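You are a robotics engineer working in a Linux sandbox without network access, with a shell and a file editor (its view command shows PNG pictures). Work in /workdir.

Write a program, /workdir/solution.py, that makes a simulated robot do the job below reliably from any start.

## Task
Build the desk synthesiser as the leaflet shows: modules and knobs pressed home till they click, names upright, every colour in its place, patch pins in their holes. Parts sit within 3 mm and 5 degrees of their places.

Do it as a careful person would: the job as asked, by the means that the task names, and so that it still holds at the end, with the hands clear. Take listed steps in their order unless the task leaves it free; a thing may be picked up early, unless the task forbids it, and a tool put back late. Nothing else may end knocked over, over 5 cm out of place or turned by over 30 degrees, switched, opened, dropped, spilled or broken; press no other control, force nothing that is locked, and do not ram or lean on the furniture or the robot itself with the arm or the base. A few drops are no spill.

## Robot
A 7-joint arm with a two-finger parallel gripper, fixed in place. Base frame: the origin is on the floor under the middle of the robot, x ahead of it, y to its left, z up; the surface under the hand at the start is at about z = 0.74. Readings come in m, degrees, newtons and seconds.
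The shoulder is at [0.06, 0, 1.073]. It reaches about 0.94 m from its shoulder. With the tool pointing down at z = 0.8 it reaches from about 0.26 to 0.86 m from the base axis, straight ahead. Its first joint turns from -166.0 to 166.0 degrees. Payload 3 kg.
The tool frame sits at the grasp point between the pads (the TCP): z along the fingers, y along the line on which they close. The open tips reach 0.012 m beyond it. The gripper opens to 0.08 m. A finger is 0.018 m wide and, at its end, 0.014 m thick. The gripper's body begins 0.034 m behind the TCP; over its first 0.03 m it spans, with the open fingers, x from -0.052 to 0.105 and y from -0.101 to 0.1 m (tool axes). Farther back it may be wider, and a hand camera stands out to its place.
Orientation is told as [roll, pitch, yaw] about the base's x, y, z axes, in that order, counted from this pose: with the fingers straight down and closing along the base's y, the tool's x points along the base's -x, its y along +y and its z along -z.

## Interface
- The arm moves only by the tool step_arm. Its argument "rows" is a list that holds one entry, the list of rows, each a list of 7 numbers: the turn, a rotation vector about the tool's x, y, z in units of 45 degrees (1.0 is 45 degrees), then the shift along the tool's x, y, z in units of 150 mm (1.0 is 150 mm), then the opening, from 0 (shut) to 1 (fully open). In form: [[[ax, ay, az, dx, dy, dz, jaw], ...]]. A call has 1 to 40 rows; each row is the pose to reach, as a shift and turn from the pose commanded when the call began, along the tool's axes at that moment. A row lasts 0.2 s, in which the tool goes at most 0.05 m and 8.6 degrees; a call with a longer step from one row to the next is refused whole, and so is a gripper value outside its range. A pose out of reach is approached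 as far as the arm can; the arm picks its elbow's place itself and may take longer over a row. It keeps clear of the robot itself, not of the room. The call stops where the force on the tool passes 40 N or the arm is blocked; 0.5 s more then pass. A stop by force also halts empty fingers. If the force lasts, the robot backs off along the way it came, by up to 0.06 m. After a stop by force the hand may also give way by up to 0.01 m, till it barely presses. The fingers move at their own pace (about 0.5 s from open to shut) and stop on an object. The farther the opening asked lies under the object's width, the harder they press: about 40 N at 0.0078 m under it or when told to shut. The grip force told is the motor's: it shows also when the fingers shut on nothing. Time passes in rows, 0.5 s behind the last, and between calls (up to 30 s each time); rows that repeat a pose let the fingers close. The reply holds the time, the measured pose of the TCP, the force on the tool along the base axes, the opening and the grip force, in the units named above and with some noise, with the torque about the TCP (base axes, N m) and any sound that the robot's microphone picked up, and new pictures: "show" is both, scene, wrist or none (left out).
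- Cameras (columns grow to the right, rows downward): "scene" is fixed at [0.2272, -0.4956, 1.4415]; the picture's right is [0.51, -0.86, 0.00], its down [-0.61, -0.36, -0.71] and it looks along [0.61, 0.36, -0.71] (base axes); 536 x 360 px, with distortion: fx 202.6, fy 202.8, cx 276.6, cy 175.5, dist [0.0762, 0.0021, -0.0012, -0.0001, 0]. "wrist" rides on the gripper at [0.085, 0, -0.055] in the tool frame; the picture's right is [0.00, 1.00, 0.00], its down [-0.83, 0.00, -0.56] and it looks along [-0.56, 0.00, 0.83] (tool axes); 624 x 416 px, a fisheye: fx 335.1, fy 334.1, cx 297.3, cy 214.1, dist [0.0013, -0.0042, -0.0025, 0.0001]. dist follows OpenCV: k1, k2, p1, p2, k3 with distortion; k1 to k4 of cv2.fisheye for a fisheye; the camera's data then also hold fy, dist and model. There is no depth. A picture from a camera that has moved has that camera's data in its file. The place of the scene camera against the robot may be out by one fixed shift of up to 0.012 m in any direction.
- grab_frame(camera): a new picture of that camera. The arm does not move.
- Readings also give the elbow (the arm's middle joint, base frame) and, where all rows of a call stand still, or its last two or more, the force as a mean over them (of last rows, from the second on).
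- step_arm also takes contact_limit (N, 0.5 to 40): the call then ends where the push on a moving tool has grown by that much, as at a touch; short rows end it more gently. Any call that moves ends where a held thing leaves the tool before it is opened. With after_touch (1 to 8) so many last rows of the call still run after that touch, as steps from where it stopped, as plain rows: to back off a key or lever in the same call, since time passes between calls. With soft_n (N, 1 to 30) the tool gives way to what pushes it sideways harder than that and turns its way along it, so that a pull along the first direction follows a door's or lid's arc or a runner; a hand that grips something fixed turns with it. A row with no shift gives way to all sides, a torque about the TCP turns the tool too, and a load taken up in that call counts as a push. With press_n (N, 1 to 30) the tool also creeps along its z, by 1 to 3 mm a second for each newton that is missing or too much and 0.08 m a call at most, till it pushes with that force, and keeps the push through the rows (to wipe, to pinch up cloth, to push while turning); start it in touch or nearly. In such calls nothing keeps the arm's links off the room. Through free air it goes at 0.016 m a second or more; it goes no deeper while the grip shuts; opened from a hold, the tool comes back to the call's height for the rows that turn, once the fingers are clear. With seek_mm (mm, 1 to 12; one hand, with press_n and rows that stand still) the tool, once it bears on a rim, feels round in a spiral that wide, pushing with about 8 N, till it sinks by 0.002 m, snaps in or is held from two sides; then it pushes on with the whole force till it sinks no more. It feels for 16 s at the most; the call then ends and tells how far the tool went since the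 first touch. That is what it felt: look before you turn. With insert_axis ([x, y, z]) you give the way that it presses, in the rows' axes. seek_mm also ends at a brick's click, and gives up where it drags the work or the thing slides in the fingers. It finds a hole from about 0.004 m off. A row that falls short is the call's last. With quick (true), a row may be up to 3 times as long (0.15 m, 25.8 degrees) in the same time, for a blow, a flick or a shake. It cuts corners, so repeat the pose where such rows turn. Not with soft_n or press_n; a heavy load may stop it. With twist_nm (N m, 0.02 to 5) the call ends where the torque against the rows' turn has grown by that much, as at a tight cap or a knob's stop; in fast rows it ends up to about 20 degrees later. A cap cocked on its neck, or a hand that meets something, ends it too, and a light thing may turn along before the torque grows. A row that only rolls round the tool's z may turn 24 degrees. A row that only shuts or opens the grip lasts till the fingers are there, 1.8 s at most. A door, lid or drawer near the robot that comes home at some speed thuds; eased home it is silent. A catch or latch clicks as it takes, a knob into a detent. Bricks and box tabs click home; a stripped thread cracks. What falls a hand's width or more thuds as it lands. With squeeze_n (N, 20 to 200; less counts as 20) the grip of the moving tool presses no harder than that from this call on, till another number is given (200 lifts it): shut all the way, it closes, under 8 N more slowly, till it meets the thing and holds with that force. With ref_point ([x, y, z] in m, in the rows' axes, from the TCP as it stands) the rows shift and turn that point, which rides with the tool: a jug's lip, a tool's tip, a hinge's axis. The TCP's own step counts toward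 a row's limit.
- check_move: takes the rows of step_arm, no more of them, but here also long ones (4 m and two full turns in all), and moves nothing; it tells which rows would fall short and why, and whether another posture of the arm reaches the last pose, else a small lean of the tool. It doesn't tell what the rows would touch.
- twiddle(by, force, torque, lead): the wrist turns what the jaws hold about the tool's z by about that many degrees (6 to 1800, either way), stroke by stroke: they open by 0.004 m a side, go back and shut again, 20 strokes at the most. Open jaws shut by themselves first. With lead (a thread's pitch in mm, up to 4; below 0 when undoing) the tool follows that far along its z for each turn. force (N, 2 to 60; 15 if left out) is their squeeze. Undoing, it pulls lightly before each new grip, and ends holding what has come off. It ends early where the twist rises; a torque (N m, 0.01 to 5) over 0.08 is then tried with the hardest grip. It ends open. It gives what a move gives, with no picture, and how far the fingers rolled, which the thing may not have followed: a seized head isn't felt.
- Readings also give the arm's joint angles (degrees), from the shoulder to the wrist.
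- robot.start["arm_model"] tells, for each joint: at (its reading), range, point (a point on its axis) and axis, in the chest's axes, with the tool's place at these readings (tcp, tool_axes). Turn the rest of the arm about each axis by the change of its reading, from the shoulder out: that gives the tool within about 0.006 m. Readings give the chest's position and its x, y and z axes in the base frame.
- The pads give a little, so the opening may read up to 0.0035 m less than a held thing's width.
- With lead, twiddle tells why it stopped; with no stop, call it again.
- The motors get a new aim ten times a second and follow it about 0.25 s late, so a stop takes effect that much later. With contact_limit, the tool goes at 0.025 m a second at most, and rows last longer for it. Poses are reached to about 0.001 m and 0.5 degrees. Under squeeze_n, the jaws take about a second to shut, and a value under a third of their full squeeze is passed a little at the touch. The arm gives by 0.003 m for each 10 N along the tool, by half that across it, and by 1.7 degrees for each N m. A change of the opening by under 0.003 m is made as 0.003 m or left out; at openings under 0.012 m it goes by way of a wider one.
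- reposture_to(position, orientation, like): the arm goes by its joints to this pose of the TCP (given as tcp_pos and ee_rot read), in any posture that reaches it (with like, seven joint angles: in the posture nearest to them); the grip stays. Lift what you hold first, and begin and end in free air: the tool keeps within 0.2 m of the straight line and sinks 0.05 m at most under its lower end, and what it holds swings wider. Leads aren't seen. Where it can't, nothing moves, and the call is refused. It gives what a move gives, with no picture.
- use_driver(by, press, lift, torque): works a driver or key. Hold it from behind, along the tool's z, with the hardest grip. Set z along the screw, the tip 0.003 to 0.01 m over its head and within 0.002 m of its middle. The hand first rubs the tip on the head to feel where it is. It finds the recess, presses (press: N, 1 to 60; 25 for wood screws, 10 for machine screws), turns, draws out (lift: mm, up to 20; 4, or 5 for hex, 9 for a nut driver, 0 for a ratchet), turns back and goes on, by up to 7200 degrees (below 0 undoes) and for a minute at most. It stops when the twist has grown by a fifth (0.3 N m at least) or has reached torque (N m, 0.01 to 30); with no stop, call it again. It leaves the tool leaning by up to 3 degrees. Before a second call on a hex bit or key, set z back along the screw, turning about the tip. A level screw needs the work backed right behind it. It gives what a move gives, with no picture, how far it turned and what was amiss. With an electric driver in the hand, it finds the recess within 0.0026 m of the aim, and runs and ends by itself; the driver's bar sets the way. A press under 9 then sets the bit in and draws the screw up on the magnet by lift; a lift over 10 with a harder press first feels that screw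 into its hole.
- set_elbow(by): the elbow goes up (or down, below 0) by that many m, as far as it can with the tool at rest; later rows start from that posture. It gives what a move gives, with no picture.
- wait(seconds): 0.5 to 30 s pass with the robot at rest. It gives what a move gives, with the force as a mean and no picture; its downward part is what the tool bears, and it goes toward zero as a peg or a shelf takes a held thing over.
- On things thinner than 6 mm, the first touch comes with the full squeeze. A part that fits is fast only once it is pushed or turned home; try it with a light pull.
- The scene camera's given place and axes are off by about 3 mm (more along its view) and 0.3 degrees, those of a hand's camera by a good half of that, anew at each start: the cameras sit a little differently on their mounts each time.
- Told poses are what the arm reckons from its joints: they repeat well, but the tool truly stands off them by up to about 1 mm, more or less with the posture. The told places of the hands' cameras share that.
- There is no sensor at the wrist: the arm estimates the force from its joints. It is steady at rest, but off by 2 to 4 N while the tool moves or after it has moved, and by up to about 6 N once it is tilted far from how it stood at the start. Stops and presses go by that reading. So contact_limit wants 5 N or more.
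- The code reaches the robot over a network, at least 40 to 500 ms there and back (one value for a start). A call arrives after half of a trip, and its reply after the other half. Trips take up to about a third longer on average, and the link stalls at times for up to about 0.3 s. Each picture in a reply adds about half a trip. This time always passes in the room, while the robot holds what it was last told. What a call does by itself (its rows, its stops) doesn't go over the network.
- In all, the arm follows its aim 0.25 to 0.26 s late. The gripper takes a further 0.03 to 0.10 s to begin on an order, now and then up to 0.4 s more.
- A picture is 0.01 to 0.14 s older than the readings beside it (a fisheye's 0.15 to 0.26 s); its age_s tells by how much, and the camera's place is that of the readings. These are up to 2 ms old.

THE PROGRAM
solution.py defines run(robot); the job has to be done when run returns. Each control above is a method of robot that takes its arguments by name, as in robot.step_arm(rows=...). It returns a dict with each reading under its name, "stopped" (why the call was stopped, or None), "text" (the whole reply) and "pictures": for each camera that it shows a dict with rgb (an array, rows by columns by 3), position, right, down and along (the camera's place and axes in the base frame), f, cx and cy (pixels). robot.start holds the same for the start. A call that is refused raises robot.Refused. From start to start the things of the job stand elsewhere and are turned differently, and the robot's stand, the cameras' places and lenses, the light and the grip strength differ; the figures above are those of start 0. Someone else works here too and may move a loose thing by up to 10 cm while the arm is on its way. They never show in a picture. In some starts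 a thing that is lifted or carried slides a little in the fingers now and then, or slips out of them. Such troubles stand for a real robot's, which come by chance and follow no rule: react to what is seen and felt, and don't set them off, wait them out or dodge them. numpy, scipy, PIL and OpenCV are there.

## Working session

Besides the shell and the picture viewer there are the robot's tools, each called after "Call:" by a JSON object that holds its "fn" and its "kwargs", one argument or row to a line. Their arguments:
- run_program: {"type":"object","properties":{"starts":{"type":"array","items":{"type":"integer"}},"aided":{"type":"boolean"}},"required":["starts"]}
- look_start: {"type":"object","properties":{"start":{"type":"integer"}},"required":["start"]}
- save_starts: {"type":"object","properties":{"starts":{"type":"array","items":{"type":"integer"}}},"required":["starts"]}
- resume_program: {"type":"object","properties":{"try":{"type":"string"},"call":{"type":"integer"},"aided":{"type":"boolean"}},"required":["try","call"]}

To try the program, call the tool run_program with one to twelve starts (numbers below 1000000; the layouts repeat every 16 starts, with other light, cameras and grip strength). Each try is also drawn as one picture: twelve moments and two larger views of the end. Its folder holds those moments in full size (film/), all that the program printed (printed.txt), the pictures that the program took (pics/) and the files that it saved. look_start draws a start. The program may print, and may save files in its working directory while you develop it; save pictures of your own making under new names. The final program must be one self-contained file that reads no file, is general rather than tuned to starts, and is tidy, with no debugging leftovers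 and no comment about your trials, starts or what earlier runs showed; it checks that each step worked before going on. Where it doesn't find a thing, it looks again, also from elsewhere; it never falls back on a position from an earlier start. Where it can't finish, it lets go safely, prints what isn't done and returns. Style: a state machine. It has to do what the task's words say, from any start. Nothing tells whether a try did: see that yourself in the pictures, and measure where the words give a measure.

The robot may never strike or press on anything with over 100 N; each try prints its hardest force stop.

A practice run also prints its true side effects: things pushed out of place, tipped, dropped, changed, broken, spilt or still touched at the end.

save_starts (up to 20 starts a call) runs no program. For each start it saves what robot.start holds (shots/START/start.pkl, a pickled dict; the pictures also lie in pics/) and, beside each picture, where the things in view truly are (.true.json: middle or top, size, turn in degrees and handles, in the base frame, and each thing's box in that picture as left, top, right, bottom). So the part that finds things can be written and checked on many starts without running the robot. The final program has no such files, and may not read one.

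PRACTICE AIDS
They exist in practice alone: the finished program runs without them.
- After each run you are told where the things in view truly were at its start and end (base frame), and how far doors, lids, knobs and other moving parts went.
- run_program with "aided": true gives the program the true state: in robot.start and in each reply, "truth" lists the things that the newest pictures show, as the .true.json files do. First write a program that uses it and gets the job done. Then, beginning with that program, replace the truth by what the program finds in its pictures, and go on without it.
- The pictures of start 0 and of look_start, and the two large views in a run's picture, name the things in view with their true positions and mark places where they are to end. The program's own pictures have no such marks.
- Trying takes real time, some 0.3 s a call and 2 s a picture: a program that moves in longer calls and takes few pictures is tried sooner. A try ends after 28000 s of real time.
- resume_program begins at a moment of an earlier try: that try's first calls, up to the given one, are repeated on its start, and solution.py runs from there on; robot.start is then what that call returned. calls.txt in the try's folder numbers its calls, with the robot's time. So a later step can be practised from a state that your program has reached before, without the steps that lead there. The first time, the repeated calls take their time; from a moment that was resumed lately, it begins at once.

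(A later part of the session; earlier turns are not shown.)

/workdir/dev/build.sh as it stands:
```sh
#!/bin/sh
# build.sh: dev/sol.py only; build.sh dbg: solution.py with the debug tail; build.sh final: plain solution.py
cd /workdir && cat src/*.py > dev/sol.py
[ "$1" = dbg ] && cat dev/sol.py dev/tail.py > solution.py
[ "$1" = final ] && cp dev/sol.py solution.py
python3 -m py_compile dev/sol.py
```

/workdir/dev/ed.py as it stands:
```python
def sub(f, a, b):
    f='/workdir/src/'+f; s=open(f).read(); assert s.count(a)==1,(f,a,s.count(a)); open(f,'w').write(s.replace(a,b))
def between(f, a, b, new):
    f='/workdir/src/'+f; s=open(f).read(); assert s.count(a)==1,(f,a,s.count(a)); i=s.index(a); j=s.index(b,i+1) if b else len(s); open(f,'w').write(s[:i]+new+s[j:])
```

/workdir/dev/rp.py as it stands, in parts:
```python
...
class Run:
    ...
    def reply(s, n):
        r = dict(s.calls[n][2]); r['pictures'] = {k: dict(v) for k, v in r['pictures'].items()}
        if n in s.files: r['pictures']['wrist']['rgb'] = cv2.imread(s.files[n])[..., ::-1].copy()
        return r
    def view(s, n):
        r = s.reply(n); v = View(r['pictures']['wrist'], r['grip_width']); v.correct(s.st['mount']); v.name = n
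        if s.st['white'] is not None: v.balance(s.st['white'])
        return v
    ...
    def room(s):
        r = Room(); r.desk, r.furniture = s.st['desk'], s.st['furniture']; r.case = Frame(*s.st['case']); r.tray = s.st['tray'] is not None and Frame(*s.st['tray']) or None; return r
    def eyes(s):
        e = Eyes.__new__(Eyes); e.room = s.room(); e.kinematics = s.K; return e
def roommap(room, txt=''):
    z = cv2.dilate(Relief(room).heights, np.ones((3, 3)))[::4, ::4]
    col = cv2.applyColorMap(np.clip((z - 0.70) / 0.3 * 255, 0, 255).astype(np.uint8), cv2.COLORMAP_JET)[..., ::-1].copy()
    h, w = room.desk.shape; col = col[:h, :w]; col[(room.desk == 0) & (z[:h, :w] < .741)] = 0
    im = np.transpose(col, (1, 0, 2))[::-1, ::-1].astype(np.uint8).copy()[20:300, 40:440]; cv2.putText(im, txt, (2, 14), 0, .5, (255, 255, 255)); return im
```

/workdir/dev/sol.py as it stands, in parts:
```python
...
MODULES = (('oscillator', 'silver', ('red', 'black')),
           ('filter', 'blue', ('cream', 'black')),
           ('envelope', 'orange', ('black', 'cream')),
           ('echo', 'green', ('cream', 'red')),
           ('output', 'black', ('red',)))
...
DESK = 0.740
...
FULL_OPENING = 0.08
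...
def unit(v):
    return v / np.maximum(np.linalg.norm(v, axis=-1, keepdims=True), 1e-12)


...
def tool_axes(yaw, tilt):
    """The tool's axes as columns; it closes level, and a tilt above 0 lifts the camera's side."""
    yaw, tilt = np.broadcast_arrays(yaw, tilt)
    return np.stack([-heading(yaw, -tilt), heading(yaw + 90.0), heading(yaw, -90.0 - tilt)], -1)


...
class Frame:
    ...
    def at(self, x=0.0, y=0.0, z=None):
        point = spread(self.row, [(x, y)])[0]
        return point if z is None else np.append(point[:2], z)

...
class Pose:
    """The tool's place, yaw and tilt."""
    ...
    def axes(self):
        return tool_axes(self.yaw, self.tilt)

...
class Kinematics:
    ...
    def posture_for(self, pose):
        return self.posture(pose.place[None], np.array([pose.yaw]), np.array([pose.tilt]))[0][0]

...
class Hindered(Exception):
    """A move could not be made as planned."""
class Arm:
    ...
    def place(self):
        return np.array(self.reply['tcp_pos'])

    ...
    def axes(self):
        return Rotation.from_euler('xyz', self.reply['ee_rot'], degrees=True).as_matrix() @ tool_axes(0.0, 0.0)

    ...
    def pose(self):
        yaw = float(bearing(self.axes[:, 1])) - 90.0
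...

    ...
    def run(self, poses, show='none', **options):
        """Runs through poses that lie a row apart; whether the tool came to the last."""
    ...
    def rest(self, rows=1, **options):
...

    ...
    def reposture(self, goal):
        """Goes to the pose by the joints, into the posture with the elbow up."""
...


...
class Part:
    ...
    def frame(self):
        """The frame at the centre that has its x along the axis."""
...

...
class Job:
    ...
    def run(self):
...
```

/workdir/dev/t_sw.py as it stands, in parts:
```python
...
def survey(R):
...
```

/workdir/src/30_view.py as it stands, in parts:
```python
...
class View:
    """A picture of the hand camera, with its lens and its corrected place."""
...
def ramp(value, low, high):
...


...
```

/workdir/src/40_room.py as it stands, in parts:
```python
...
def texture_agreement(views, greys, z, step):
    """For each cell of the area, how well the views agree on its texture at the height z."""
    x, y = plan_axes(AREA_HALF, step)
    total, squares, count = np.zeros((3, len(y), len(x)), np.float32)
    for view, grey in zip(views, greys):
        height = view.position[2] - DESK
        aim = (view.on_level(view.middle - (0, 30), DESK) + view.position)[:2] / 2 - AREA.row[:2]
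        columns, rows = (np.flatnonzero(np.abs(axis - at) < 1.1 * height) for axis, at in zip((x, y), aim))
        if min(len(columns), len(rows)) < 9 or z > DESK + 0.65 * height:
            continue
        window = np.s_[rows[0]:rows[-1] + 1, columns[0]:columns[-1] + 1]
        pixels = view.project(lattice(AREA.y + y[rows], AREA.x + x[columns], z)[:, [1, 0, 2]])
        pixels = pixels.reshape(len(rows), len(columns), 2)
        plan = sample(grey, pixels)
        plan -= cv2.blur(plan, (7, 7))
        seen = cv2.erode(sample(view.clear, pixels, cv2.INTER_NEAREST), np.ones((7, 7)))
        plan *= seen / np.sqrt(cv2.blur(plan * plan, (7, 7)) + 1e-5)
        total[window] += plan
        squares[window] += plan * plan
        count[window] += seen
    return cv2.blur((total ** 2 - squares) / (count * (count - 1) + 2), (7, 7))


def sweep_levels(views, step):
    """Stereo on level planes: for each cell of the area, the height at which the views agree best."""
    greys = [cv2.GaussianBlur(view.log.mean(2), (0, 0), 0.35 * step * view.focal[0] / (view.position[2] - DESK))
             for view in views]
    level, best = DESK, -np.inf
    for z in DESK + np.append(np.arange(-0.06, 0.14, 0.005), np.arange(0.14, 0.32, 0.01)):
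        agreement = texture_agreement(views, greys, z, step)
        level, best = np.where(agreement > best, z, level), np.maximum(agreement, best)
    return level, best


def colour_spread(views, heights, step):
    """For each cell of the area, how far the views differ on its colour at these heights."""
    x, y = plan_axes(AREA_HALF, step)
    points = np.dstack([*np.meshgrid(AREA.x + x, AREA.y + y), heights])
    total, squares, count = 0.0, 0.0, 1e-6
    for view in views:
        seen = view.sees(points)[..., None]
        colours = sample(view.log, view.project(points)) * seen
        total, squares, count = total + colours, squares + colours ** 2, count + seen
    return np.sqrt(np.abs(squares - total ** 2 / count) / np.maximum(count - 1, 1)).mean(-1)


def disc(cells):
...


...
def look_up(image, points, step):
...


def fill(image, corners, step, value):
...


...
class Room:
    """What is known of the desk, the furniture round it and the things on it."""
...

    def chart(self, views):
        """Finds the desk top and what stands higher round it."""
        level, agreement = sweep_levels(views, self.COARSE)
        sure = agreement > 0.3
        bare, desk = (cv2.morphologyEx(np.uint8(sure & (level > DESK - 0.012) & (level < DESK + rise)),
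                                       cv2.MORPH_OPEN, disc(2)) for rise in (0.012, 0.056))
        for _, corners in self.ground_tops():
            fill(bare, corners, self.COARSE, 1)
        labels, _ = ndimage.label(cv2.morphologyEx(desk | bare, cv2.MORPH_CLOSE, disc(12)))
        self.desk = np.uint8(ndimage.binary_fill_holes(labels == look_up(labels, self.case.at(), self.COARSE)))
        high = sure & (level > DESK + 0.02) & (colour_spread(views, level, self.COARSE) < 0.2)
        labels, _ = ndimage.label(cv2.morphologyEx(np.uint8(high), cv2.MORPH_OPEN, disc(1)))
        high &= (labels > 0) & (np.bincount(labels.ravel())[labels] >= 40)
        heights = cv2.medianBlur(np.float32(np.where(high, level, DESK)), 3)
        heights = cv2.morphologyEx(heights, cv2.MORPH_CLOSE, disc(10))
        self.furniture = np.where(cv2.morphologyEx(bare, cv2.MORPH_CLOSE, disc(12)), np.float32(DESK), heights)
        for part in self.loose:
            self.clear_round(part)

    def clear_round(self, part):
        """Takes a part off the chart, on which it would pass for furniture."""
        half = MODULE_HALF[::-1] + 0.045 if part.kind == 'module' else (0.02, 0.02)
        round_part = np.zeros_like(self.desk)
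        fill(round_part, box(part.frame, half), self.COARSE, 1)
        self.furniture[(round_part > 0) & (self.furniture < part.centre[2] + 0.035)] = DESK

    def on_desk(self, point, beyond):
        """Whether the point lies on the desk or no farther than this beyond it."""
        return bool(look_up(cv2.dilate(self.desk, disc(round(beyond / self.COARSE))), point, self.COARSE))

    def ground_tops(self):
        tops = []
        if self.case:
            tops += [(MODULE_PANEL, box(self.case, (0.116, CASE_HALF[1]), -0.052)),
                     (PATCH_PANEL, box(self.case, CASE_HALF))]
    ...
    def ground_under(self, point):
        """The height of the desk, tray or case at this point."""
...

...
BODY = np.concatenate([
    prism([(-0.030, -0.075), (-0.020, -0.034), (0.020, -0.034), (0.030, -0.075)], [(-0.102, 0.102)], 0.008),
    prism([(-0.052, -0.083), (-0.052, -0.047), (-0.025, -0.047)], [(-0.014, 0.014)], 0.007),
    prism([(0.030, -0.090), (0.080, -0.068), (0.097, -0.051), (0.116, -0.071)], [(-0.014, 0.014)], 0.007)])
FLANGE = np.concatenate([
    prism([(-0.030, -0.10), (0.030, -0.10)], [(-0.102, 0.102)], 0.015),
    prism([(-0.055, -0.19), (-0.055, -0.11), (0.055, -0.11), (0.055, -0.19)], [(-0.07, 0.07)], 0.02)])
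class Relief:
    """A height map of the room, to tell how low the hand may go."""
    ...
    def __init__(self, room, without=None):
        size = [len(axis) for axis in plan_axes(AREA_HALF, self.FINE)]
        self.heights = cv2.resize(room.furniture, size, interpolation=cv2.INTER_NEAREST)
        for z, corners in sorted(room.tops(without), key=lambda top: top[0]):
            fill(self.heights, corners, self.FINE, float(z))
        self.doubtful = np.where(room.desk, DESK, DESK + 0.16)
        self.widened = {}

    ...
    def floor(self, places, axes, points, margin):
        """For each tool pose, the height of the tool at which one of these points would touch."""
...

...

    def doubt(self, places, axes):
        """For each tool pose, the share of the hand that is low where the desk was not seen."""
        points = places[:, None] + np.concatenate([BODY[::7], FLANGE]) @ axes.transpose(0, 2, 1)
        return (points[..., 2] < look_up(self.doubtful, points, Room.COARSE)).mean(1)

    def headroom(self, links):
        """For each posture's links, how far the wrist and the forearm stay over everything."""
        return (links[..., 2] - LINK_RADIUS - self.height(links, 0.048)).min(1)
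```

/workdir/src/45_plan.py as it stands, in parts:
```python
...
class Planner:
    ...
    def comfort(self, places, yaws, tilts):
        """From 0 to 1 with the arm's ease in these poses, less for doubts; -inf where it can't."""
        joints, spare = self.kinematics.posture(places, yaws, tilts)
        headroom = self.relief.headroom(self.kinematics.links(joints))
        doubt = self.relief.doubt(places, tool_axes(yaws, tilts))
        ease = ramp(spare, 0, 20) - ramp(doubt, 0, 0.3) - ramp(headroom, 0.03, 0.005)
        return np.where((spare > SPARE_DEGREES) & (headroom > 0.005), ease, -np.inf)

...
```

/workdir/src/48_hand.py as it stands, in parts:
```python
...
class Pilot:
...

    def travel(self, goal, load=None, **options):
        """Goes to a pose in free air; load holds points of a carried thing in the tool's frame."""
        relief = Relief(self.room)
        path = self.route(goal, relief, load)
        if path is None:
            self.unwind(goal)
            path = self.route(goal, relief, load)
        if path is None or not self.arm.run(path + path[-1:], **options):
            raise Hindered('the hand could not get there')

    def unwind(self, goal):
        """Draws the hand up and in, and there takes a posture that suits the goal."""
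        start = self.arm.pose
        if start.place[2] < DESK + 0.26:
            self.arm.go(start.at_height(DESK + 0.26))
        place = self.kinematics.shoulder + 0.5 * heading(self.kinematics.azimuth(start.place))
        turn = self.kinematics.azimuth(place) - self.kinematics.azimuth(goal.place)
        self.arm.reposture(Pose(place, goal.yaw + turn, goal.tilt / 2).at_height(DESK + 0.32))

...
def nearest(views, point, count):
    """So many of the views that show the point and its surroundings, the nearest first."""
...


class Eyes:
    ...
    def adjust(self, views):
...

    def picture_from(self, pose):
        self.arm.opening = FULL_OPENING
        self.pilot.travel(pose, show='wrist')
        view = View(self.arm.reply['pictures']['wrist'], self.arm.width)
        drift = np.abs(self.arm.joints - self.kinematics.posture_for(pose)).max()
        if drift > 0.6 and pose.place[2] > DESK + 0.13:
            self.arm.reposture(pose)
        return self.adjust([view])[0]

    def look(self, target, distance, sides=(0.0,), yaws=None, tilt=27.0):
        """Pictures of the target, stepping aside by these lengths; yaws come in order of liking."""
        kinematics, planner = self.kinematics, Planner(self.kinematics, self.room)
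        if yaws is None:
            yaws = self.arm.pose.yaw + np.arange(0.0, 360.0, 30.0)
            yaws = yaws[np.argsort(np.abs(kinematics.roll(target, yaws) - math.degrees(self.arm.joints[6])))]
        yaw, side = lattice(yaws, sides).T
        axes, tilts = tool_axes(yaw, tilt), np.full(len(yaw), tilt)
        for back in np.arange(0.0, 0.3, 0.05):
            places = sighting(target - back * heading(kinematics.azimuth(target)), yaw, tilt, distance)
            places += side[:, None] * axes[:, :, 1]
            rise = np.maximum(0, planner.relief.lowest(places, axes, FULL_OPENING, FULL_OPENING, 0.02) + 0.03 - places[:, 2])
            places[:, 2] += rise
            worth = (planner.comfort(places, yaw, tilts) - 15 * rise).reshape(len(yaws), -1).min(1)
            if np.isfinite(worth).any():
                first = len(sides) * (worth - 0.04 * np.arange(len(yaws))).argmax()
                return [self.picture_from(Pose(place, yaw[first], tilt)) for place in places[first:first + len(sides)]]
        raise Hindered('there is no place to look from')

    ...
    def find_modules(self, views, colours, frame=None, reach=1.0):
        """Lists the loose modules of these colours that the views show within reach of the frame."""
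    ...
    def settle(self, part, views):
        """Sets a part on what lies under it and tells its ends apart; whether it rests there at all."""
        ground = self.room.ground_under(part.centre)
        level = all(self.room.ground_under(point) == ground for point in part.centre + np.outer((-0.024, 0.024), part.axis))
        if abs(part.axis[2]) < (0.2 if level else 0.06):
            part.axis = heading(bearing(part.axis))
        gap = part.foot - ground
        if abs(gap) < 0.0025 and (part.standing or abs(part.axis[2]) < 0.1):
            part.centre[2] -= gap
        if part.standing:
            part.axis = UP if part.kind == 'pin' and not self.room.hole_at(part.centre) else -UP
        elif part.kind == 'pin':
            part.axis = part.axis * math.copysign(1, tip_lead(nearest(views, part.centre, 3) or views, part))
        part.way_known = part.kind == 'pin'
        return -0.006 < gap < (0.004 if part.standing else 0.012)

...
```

View /workdir/v/a.png

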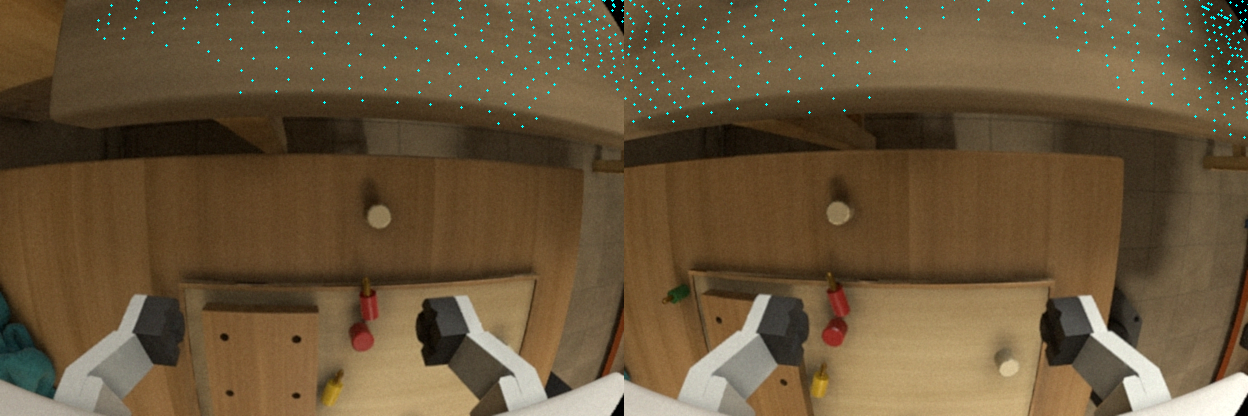

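```bash
cd /workdir/dev; python3 - <<'E'
from ed import *
sub('40_room.py','''"""For each cell of the area, how well the views agree on its texture at the height z."""''','''"""For each cell of the area, how well and how many views agree on its texture at the height z."""''')
sub('40_room.py','''    return cv2.blur((total ** 2 - squares) / (count * (count - 1) + 2), (7, 7))''','''    return cv2.blur((total ** 2 - squares) / (count * (count - 1) + 2) * count ** 0.75, (7, 7))''')
between('40_room.py','    def chart(','    def clear_round','''    def chart(self, views):
        """Finds the desk top and what stands higher round it."""
        level, agreement = sweep_levels(views, self.COARSE)
        sure = agreement > 0.85
        bare, desk = (cv2.morphologyEx(np.uint8(sure & (level > DESK - 0.012) & (level < DESK + rise)),
                                       cv2.MORPH_OPEN, disc(2)) for rise in (0.012, 0.056))
        for _, corners in self.ground_tops():
            fill(bare, corners, self.COARSE, 1)
        labels, _ = ndimage.label(cv2.morphologyEx(desk | bare, cv2.MORPH_CLOSE, disc(12)))
        self.desk = np.uint8(ndimage.binary_fill_holes(labels == look_up(labels, self.case.at(), self.COARSE)))
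        high = sure & (level > DESK + 0.02) & (colour_spread(views, level, self.COARSE) < 0.2)
        labels, _ = ndimage.label(cv2.morphologyEx(np.uint8(high), cv2.MORPH_OPEN, disc(1)))
        high &= (labels > 0) & (np.bincount(labels.ravel())[labels] >= 40)
        heights = cv2.medianBlur(np.float32(np.where(high, level, DESK)), 3)
        heights = self.without_notches(cv2.morphologyEx(heights, cv2.MORPH_CLOSE, disc(10)))
        self.furniture = np.where(cv2.morphologyEx(bare, cv2.MORPH_CLOSE, disc(12)), np.float32(DESK), heights)
        for part in self.loose:
            self.clear_round(part)

    def without_notches(self, heights):
        """Fills out each tall thing beside the desk, since its plain stretches go unseen."""
        labels, count = ndimage.label(cv2.dilate(np.uint8((heights > DESK + 0.06) > self.desk), disc(12)))
        filled = heights.copy()
        for label in range(1, count + 1):
            thing = (labels == label) & ((heights > DESK + 0.06) > self.desk)
            hull = cv2.fillConvexPoly(np.zeros_like(self.desk), cv2.convexHull(cv2.findNonZero(np.uint8(thing))), 1)
            filled[(hull > self.desk) & (heights == np.float32(DESK))] = np.median(heights[thing])
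        return filled

''')
sub('40_room.py','''        self.doubtful = np.where(room.desk, DESK, DESK + 0.16)
''','''        self.desk = room.desk
''')
between('40_room.py','    def doubt(','    def headroom','''    def doubt(self, places, axes):
        """For each tool pose, the share of the hand that is low and neither over nor before the desk."""
        points = places[:, None] + np.concatenate([BODY[::7], FLANGE]) @ axes.transpose(0, 2, 1)
        known = np.any([look_up(self.desk, outward * points, Room.COARSE) for outward in (1.0, 1.2, 1.5)], 0)
        return ((points[..., 2] < DESK + 0.16) & ~known).mean(1)

''')
sub('45_plan.py','- ramp(doubt, 0, 0.3) -','- np.sqrt(ramp(doubt, 0, 0.3)) -')
between('48_hand.py',"        if path is None or not self.arm.run","    def unwind",'''        if path is None:
            raise Hindered('there is no way there')
        path.append(path[-1])
        doubts = relief.doubt(np.array([pose.place for pose in path]), np.array([pose.axes for pose in path]))
        for doubtful, stretch in itertools.groupby(range(len(path)), lambda row: doubts[row] > 0):
            poses = [path[row] for row in stretch]
            care = {'contact_limit': 12.0} if doubtful else {}
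            if not self.arm.run(poses, show if poses[-1] is path[-1] else 'none', **care):
                raise Hindered('the hand was stopped on its way')

''')
sub('48_hand.py','def travel(self, goal, load=None, **options):','''def travel(self, goal, load=None, show='none'):''')
sub('48_hand.py','''"""Goes to a pose in free air; load holds points of a carried thing in the tool's frame."""''','''"""Goes to a pose, by feel where the room is uncharted; load outlines a held thing in the tool's frame."""''')
between('48_hand.py','    def picture_from','    def look(','''    def picture_from(self, pose, tidy=True):
        """A picture from this pose; with tidy, an elbow that has wandered is set up again first."""
        self.arm.opening = FULL_OPENING
        self.pilot.travel(pose, show='wrist')
        drift = np.abs(self.arm.joints - self.kinematics.posture_for(pose)).max()
        if tidy and drift > 0.5 and pose.place[2] > DESK + 0.13:
            self.arm.reposture(pose)
            self.arm.rest(show='wrist')
        return self.adjust([View(self.arm.reply['pictures']['wrist'], self.arm.width)])[0]

''')
sub('48_hand.py','''                return [self.picture_from(Pose(place, yaw[first], tilt)) for place in places[first:first + len(sides)]]
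''','''                return [self.picture_from(Pose(places[first + k], yaw[first], tilt), k == 0) for k in range(len(sides))]
''')
sub('48_hand.py','''        if abs(gap) < 0.0025 and (part.standing or abs(part.axis[2]) < 0.1):
            part.centre[2] -= gap
''','''        if gap < (0.006 if level else 0.002) and (part.standing or abs(part.axis[2]) < 0.1):
            toward = np.mean([unit(view.position - part.centre) for view in nearest(views, part.centre, 3) or views], 0)
            part.centre = part.centre - gap * toward / toward[2]
''')
sub('48_hand.py','''level = all(self.room.ground_under(point) == ground for point in part.centre + np.outer((-0.024, 0.024), part.axis))''','''beside = part.centre + np.outer(np.linspace(-0.024, 0.024, 17), part.axis)
        level = all(self.room.ground_under(point) == ground for point in beside)''')
E
cd ..; sh dev/build.sh; cd dev; cat > t_chart.py <<'E'
from t_sw import *
ims=[]
for st in sys.argv[1:]:
    R=Run(st); room=R.room(); V=survey(R); e=R.eyes(); e.room=room; room.chart(V); e.find_modules(V[:14],[m[1] for m in MODULES]); room.loose=[]
    pickle.dump((room.desk,room.furniture),open(R.d+'chart.pkl','wb'))
    ims.append(roommap(room,st[-2:])); rel=Relief(room)
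    ns=[i for i,c in enumerate(R.calls) if not isinstance(c[2],str)]
    P=np.array([R.calls[i][2]['tcp_pos'] for i in ns]); A=np.array([Rotation.from_euler('xyz',R.calls[i][2]['ee_rot'],degrees=True).as_matrix()@tool_axes(0.,0.) for i in ns])
    print(st,'doubt calls',(rel.doubt(P,A)>0).sum(),'inside',(rel.floor(P,A,BODY,.005)>P[:,2]+.003).sum(),end='; ')
while len(ims)%3: ims.append(0*ims[0])
cv2.imwrite('/workdir/v/a.png',np.vstack([np.hstack(ims[i:i+3]) for i in range(0,len(ims),3)])[...,::-1])
E
python3 t_chart.py 018_start{64,68,71,73,74,76,77,78,79} 017_start{49,56,59}
```

```text
018_start64 doubt calls 8 inside 0; 018_start68 doubt calls 4 inside 0; 018_start71 doubt calls 0 inside 0; 018_start73 doubt calls 0 inside 0; 018_start74 doubt calls 0 inside 0; 018_start76 doubt calls 3 inside 0; 018_start77 doubt calls 4 inside 0; 018_start78 doubt calls 0 inside 0; 018_start79 doubt calls 4 inside 0; 017_start49 doubt calls 4 inside 4; 017_start56 doubt calls 9 inside 0; 017_start59 doubt calls 4 inside 0; 
```

View /workdir/v/a.png

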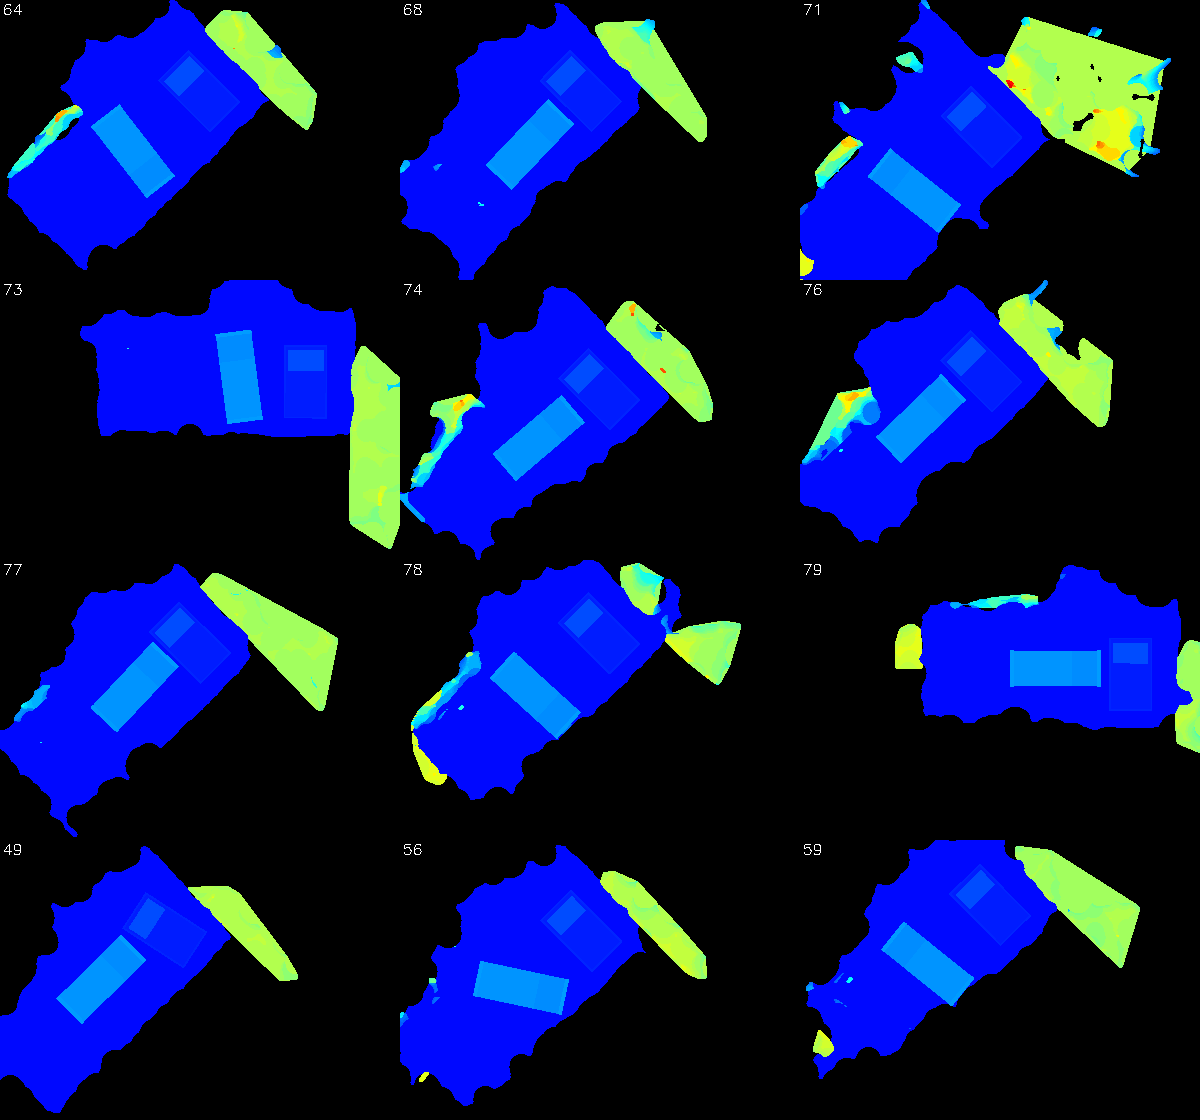

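```bash
cd /workdir/dev; python3 - <<'E'
from ed import *
sub('40_room.py','(count * (count - 1) + 2) * count ** 0.75, (7, 7))','(count * (count - 1) + 5), (7, 7))')
sub('40_room.py','how well and how many views agree','how well the views agree')
sub('40_room.py','sure = agreement > 0.85','sure = agreement > 0.25')
between('40_room.py','        heights = self.without_notches','    def clear_round','''        heights = cv2.morphologyEx(heights, cv2.MORPH_CLOSE, disc(10))
        self.furniture = np.where(cv2.morphologyEx(bare, cv2.MORPH_CLOSE, disc(12)), np.float32(DESK), heights)
        self.fill_out_tops()
        for part in self.loose:
            self.clear_round(part)

    def fill_out_tops(self):
        """Closes the notches in the flat tops beside the desk, whose plain stretches go unseen."""
        tall = self.furniture > DESK + 0.06
        labels, count = ndimage.label(cv2.dilate(np.uint8(tall), disc(20)))
        for label in range(1, count + 1):
            thing = tall & (labels == label)
            height = np.median(self.furniture[thing])
            top = cv2.morphologyEx(np.uint8(thing & (np.abs(self.furniture - height) < 0.012)), cv2.MORPH_OPEN, disc(1))
            if top.any():
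                hull = cv2.fillConvexPoly(top, cv2.convexHull(cv2.findNonZero(top)), 1) > 0
                hull &= (self.desk == 0) | (self.desk[hull].mean() < 0.25)
                self.furniture[hull] = np.maximum(self.furniture[hull], height)

''')
E
cd ..; sh dev/build.sh; cd dev; python3 t_chart.py 018_start{64,68,71,73,74,76,77,78,79} 017_start{49,56,59}
```

```text
018_start64 doubt calls 16 inside 0; 018_start68 doubt calls 4 inside 0; 018_start71 doubt calls 0 inside 4; 018_start73 doubt calls 0 inside 0; 018_start74 doubt calls 0 inside 0; 018_start76 doubt calls 4 inside 4; 018_start77 doubt calls 11 inside 0; 018_start78 doubt calls 0 inside 0; 018_start79 doubt calls 4 inside 5; 017_start49 doubt calls 8 inside 0; 017_start56 doubt calls 9 inside 0; 017_start59 doubt calls 4 inside 0; 
```

View /workdir/v/a.png

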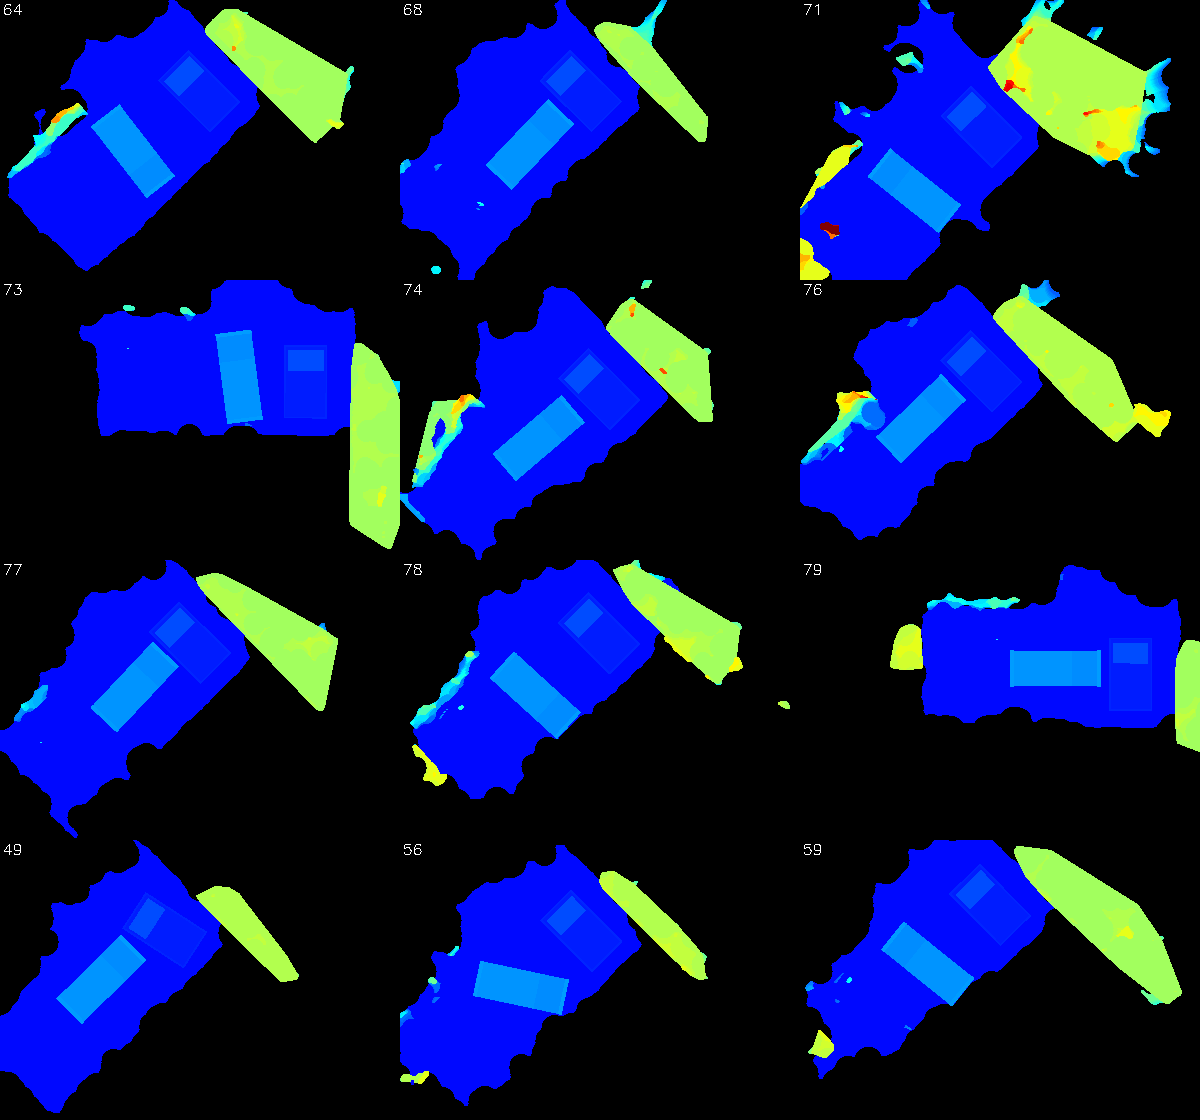

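```bash
cd /workdir/dev; python3 - <<'E'
from ed import *
sub('40_room.py','''    return cv2.blur((total ** 2 - squares) / (count * (count - 1) + 5), (7, 7))''','''    return cv2.blur((total ** 2 - squares) / (count * (count - 1) + 5), (7, 7)), count''')
sub('40_room.py','how well the views agree on its texture at the height z.','how well the views agree on its texture at the height z, and how many.')
between('40_room.py','    level, best = DESK, -np.inf','def colour_spread','''    best = [-np.inf]
    for z in DESK + np.append(np.arange(-0.06, 0.14, 0.005), np.arange(0.14, 0.32, 0.01)):
        agreement, count = texture_agreement(views, greys, z, step)
        best = np.where(agreement > best[0], [agreement, count, np.full(count.shape, z)], best)
    return best


''')
sub('40_room.py','''"""Stereo on level planes: for each cell of the area, the height at which the views agree best."""''','''"""Stereo on level planes: for each cell, the best agreement, its number of views and its height."""''')
sub('40_room.py','level, agreement = sweep_levels(views, self.COARSE)','agreement, witnesses, level = sweep_levels(views, self.COARSE)')
sub('40_room.py','''        labels, _ = ndimage.label(cv2.morphologyEx(np.uint8(high)''','''        high &= (self.desk == 0) | (witnesses >= 5)
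        labels, _ = ndimage.label(cv2.morphologyEx(np.uint8(high)''')
E
cd ..; sh dev/build.sh; cd dev; python3 t_chart.py 018_start{64,68,71,73,74,76,77,78,79} 017_start{49,56,59}
```

```text
018_start64 doubt calls 16 inside 0; 018_start68 doubt calls 4 inside 0; 018_start71 doubt calls 0 inside 4; 018_start73 doubt calls 0 inside 0; 018_start74 doubt calls 0 inside 0; 018_start76 doubt calls 4 inside 4; 018_start77 doubt calls 11 inside 0; 018_start78 doubt calls 0 inside 0; 018_start79 doubt calls 4 inside 1; 017_start49 doubt calls 8 inside 0; 017_start56 doubt calls 9 inside 0; 017_start59 doubt calls 4 inside 0; 
```

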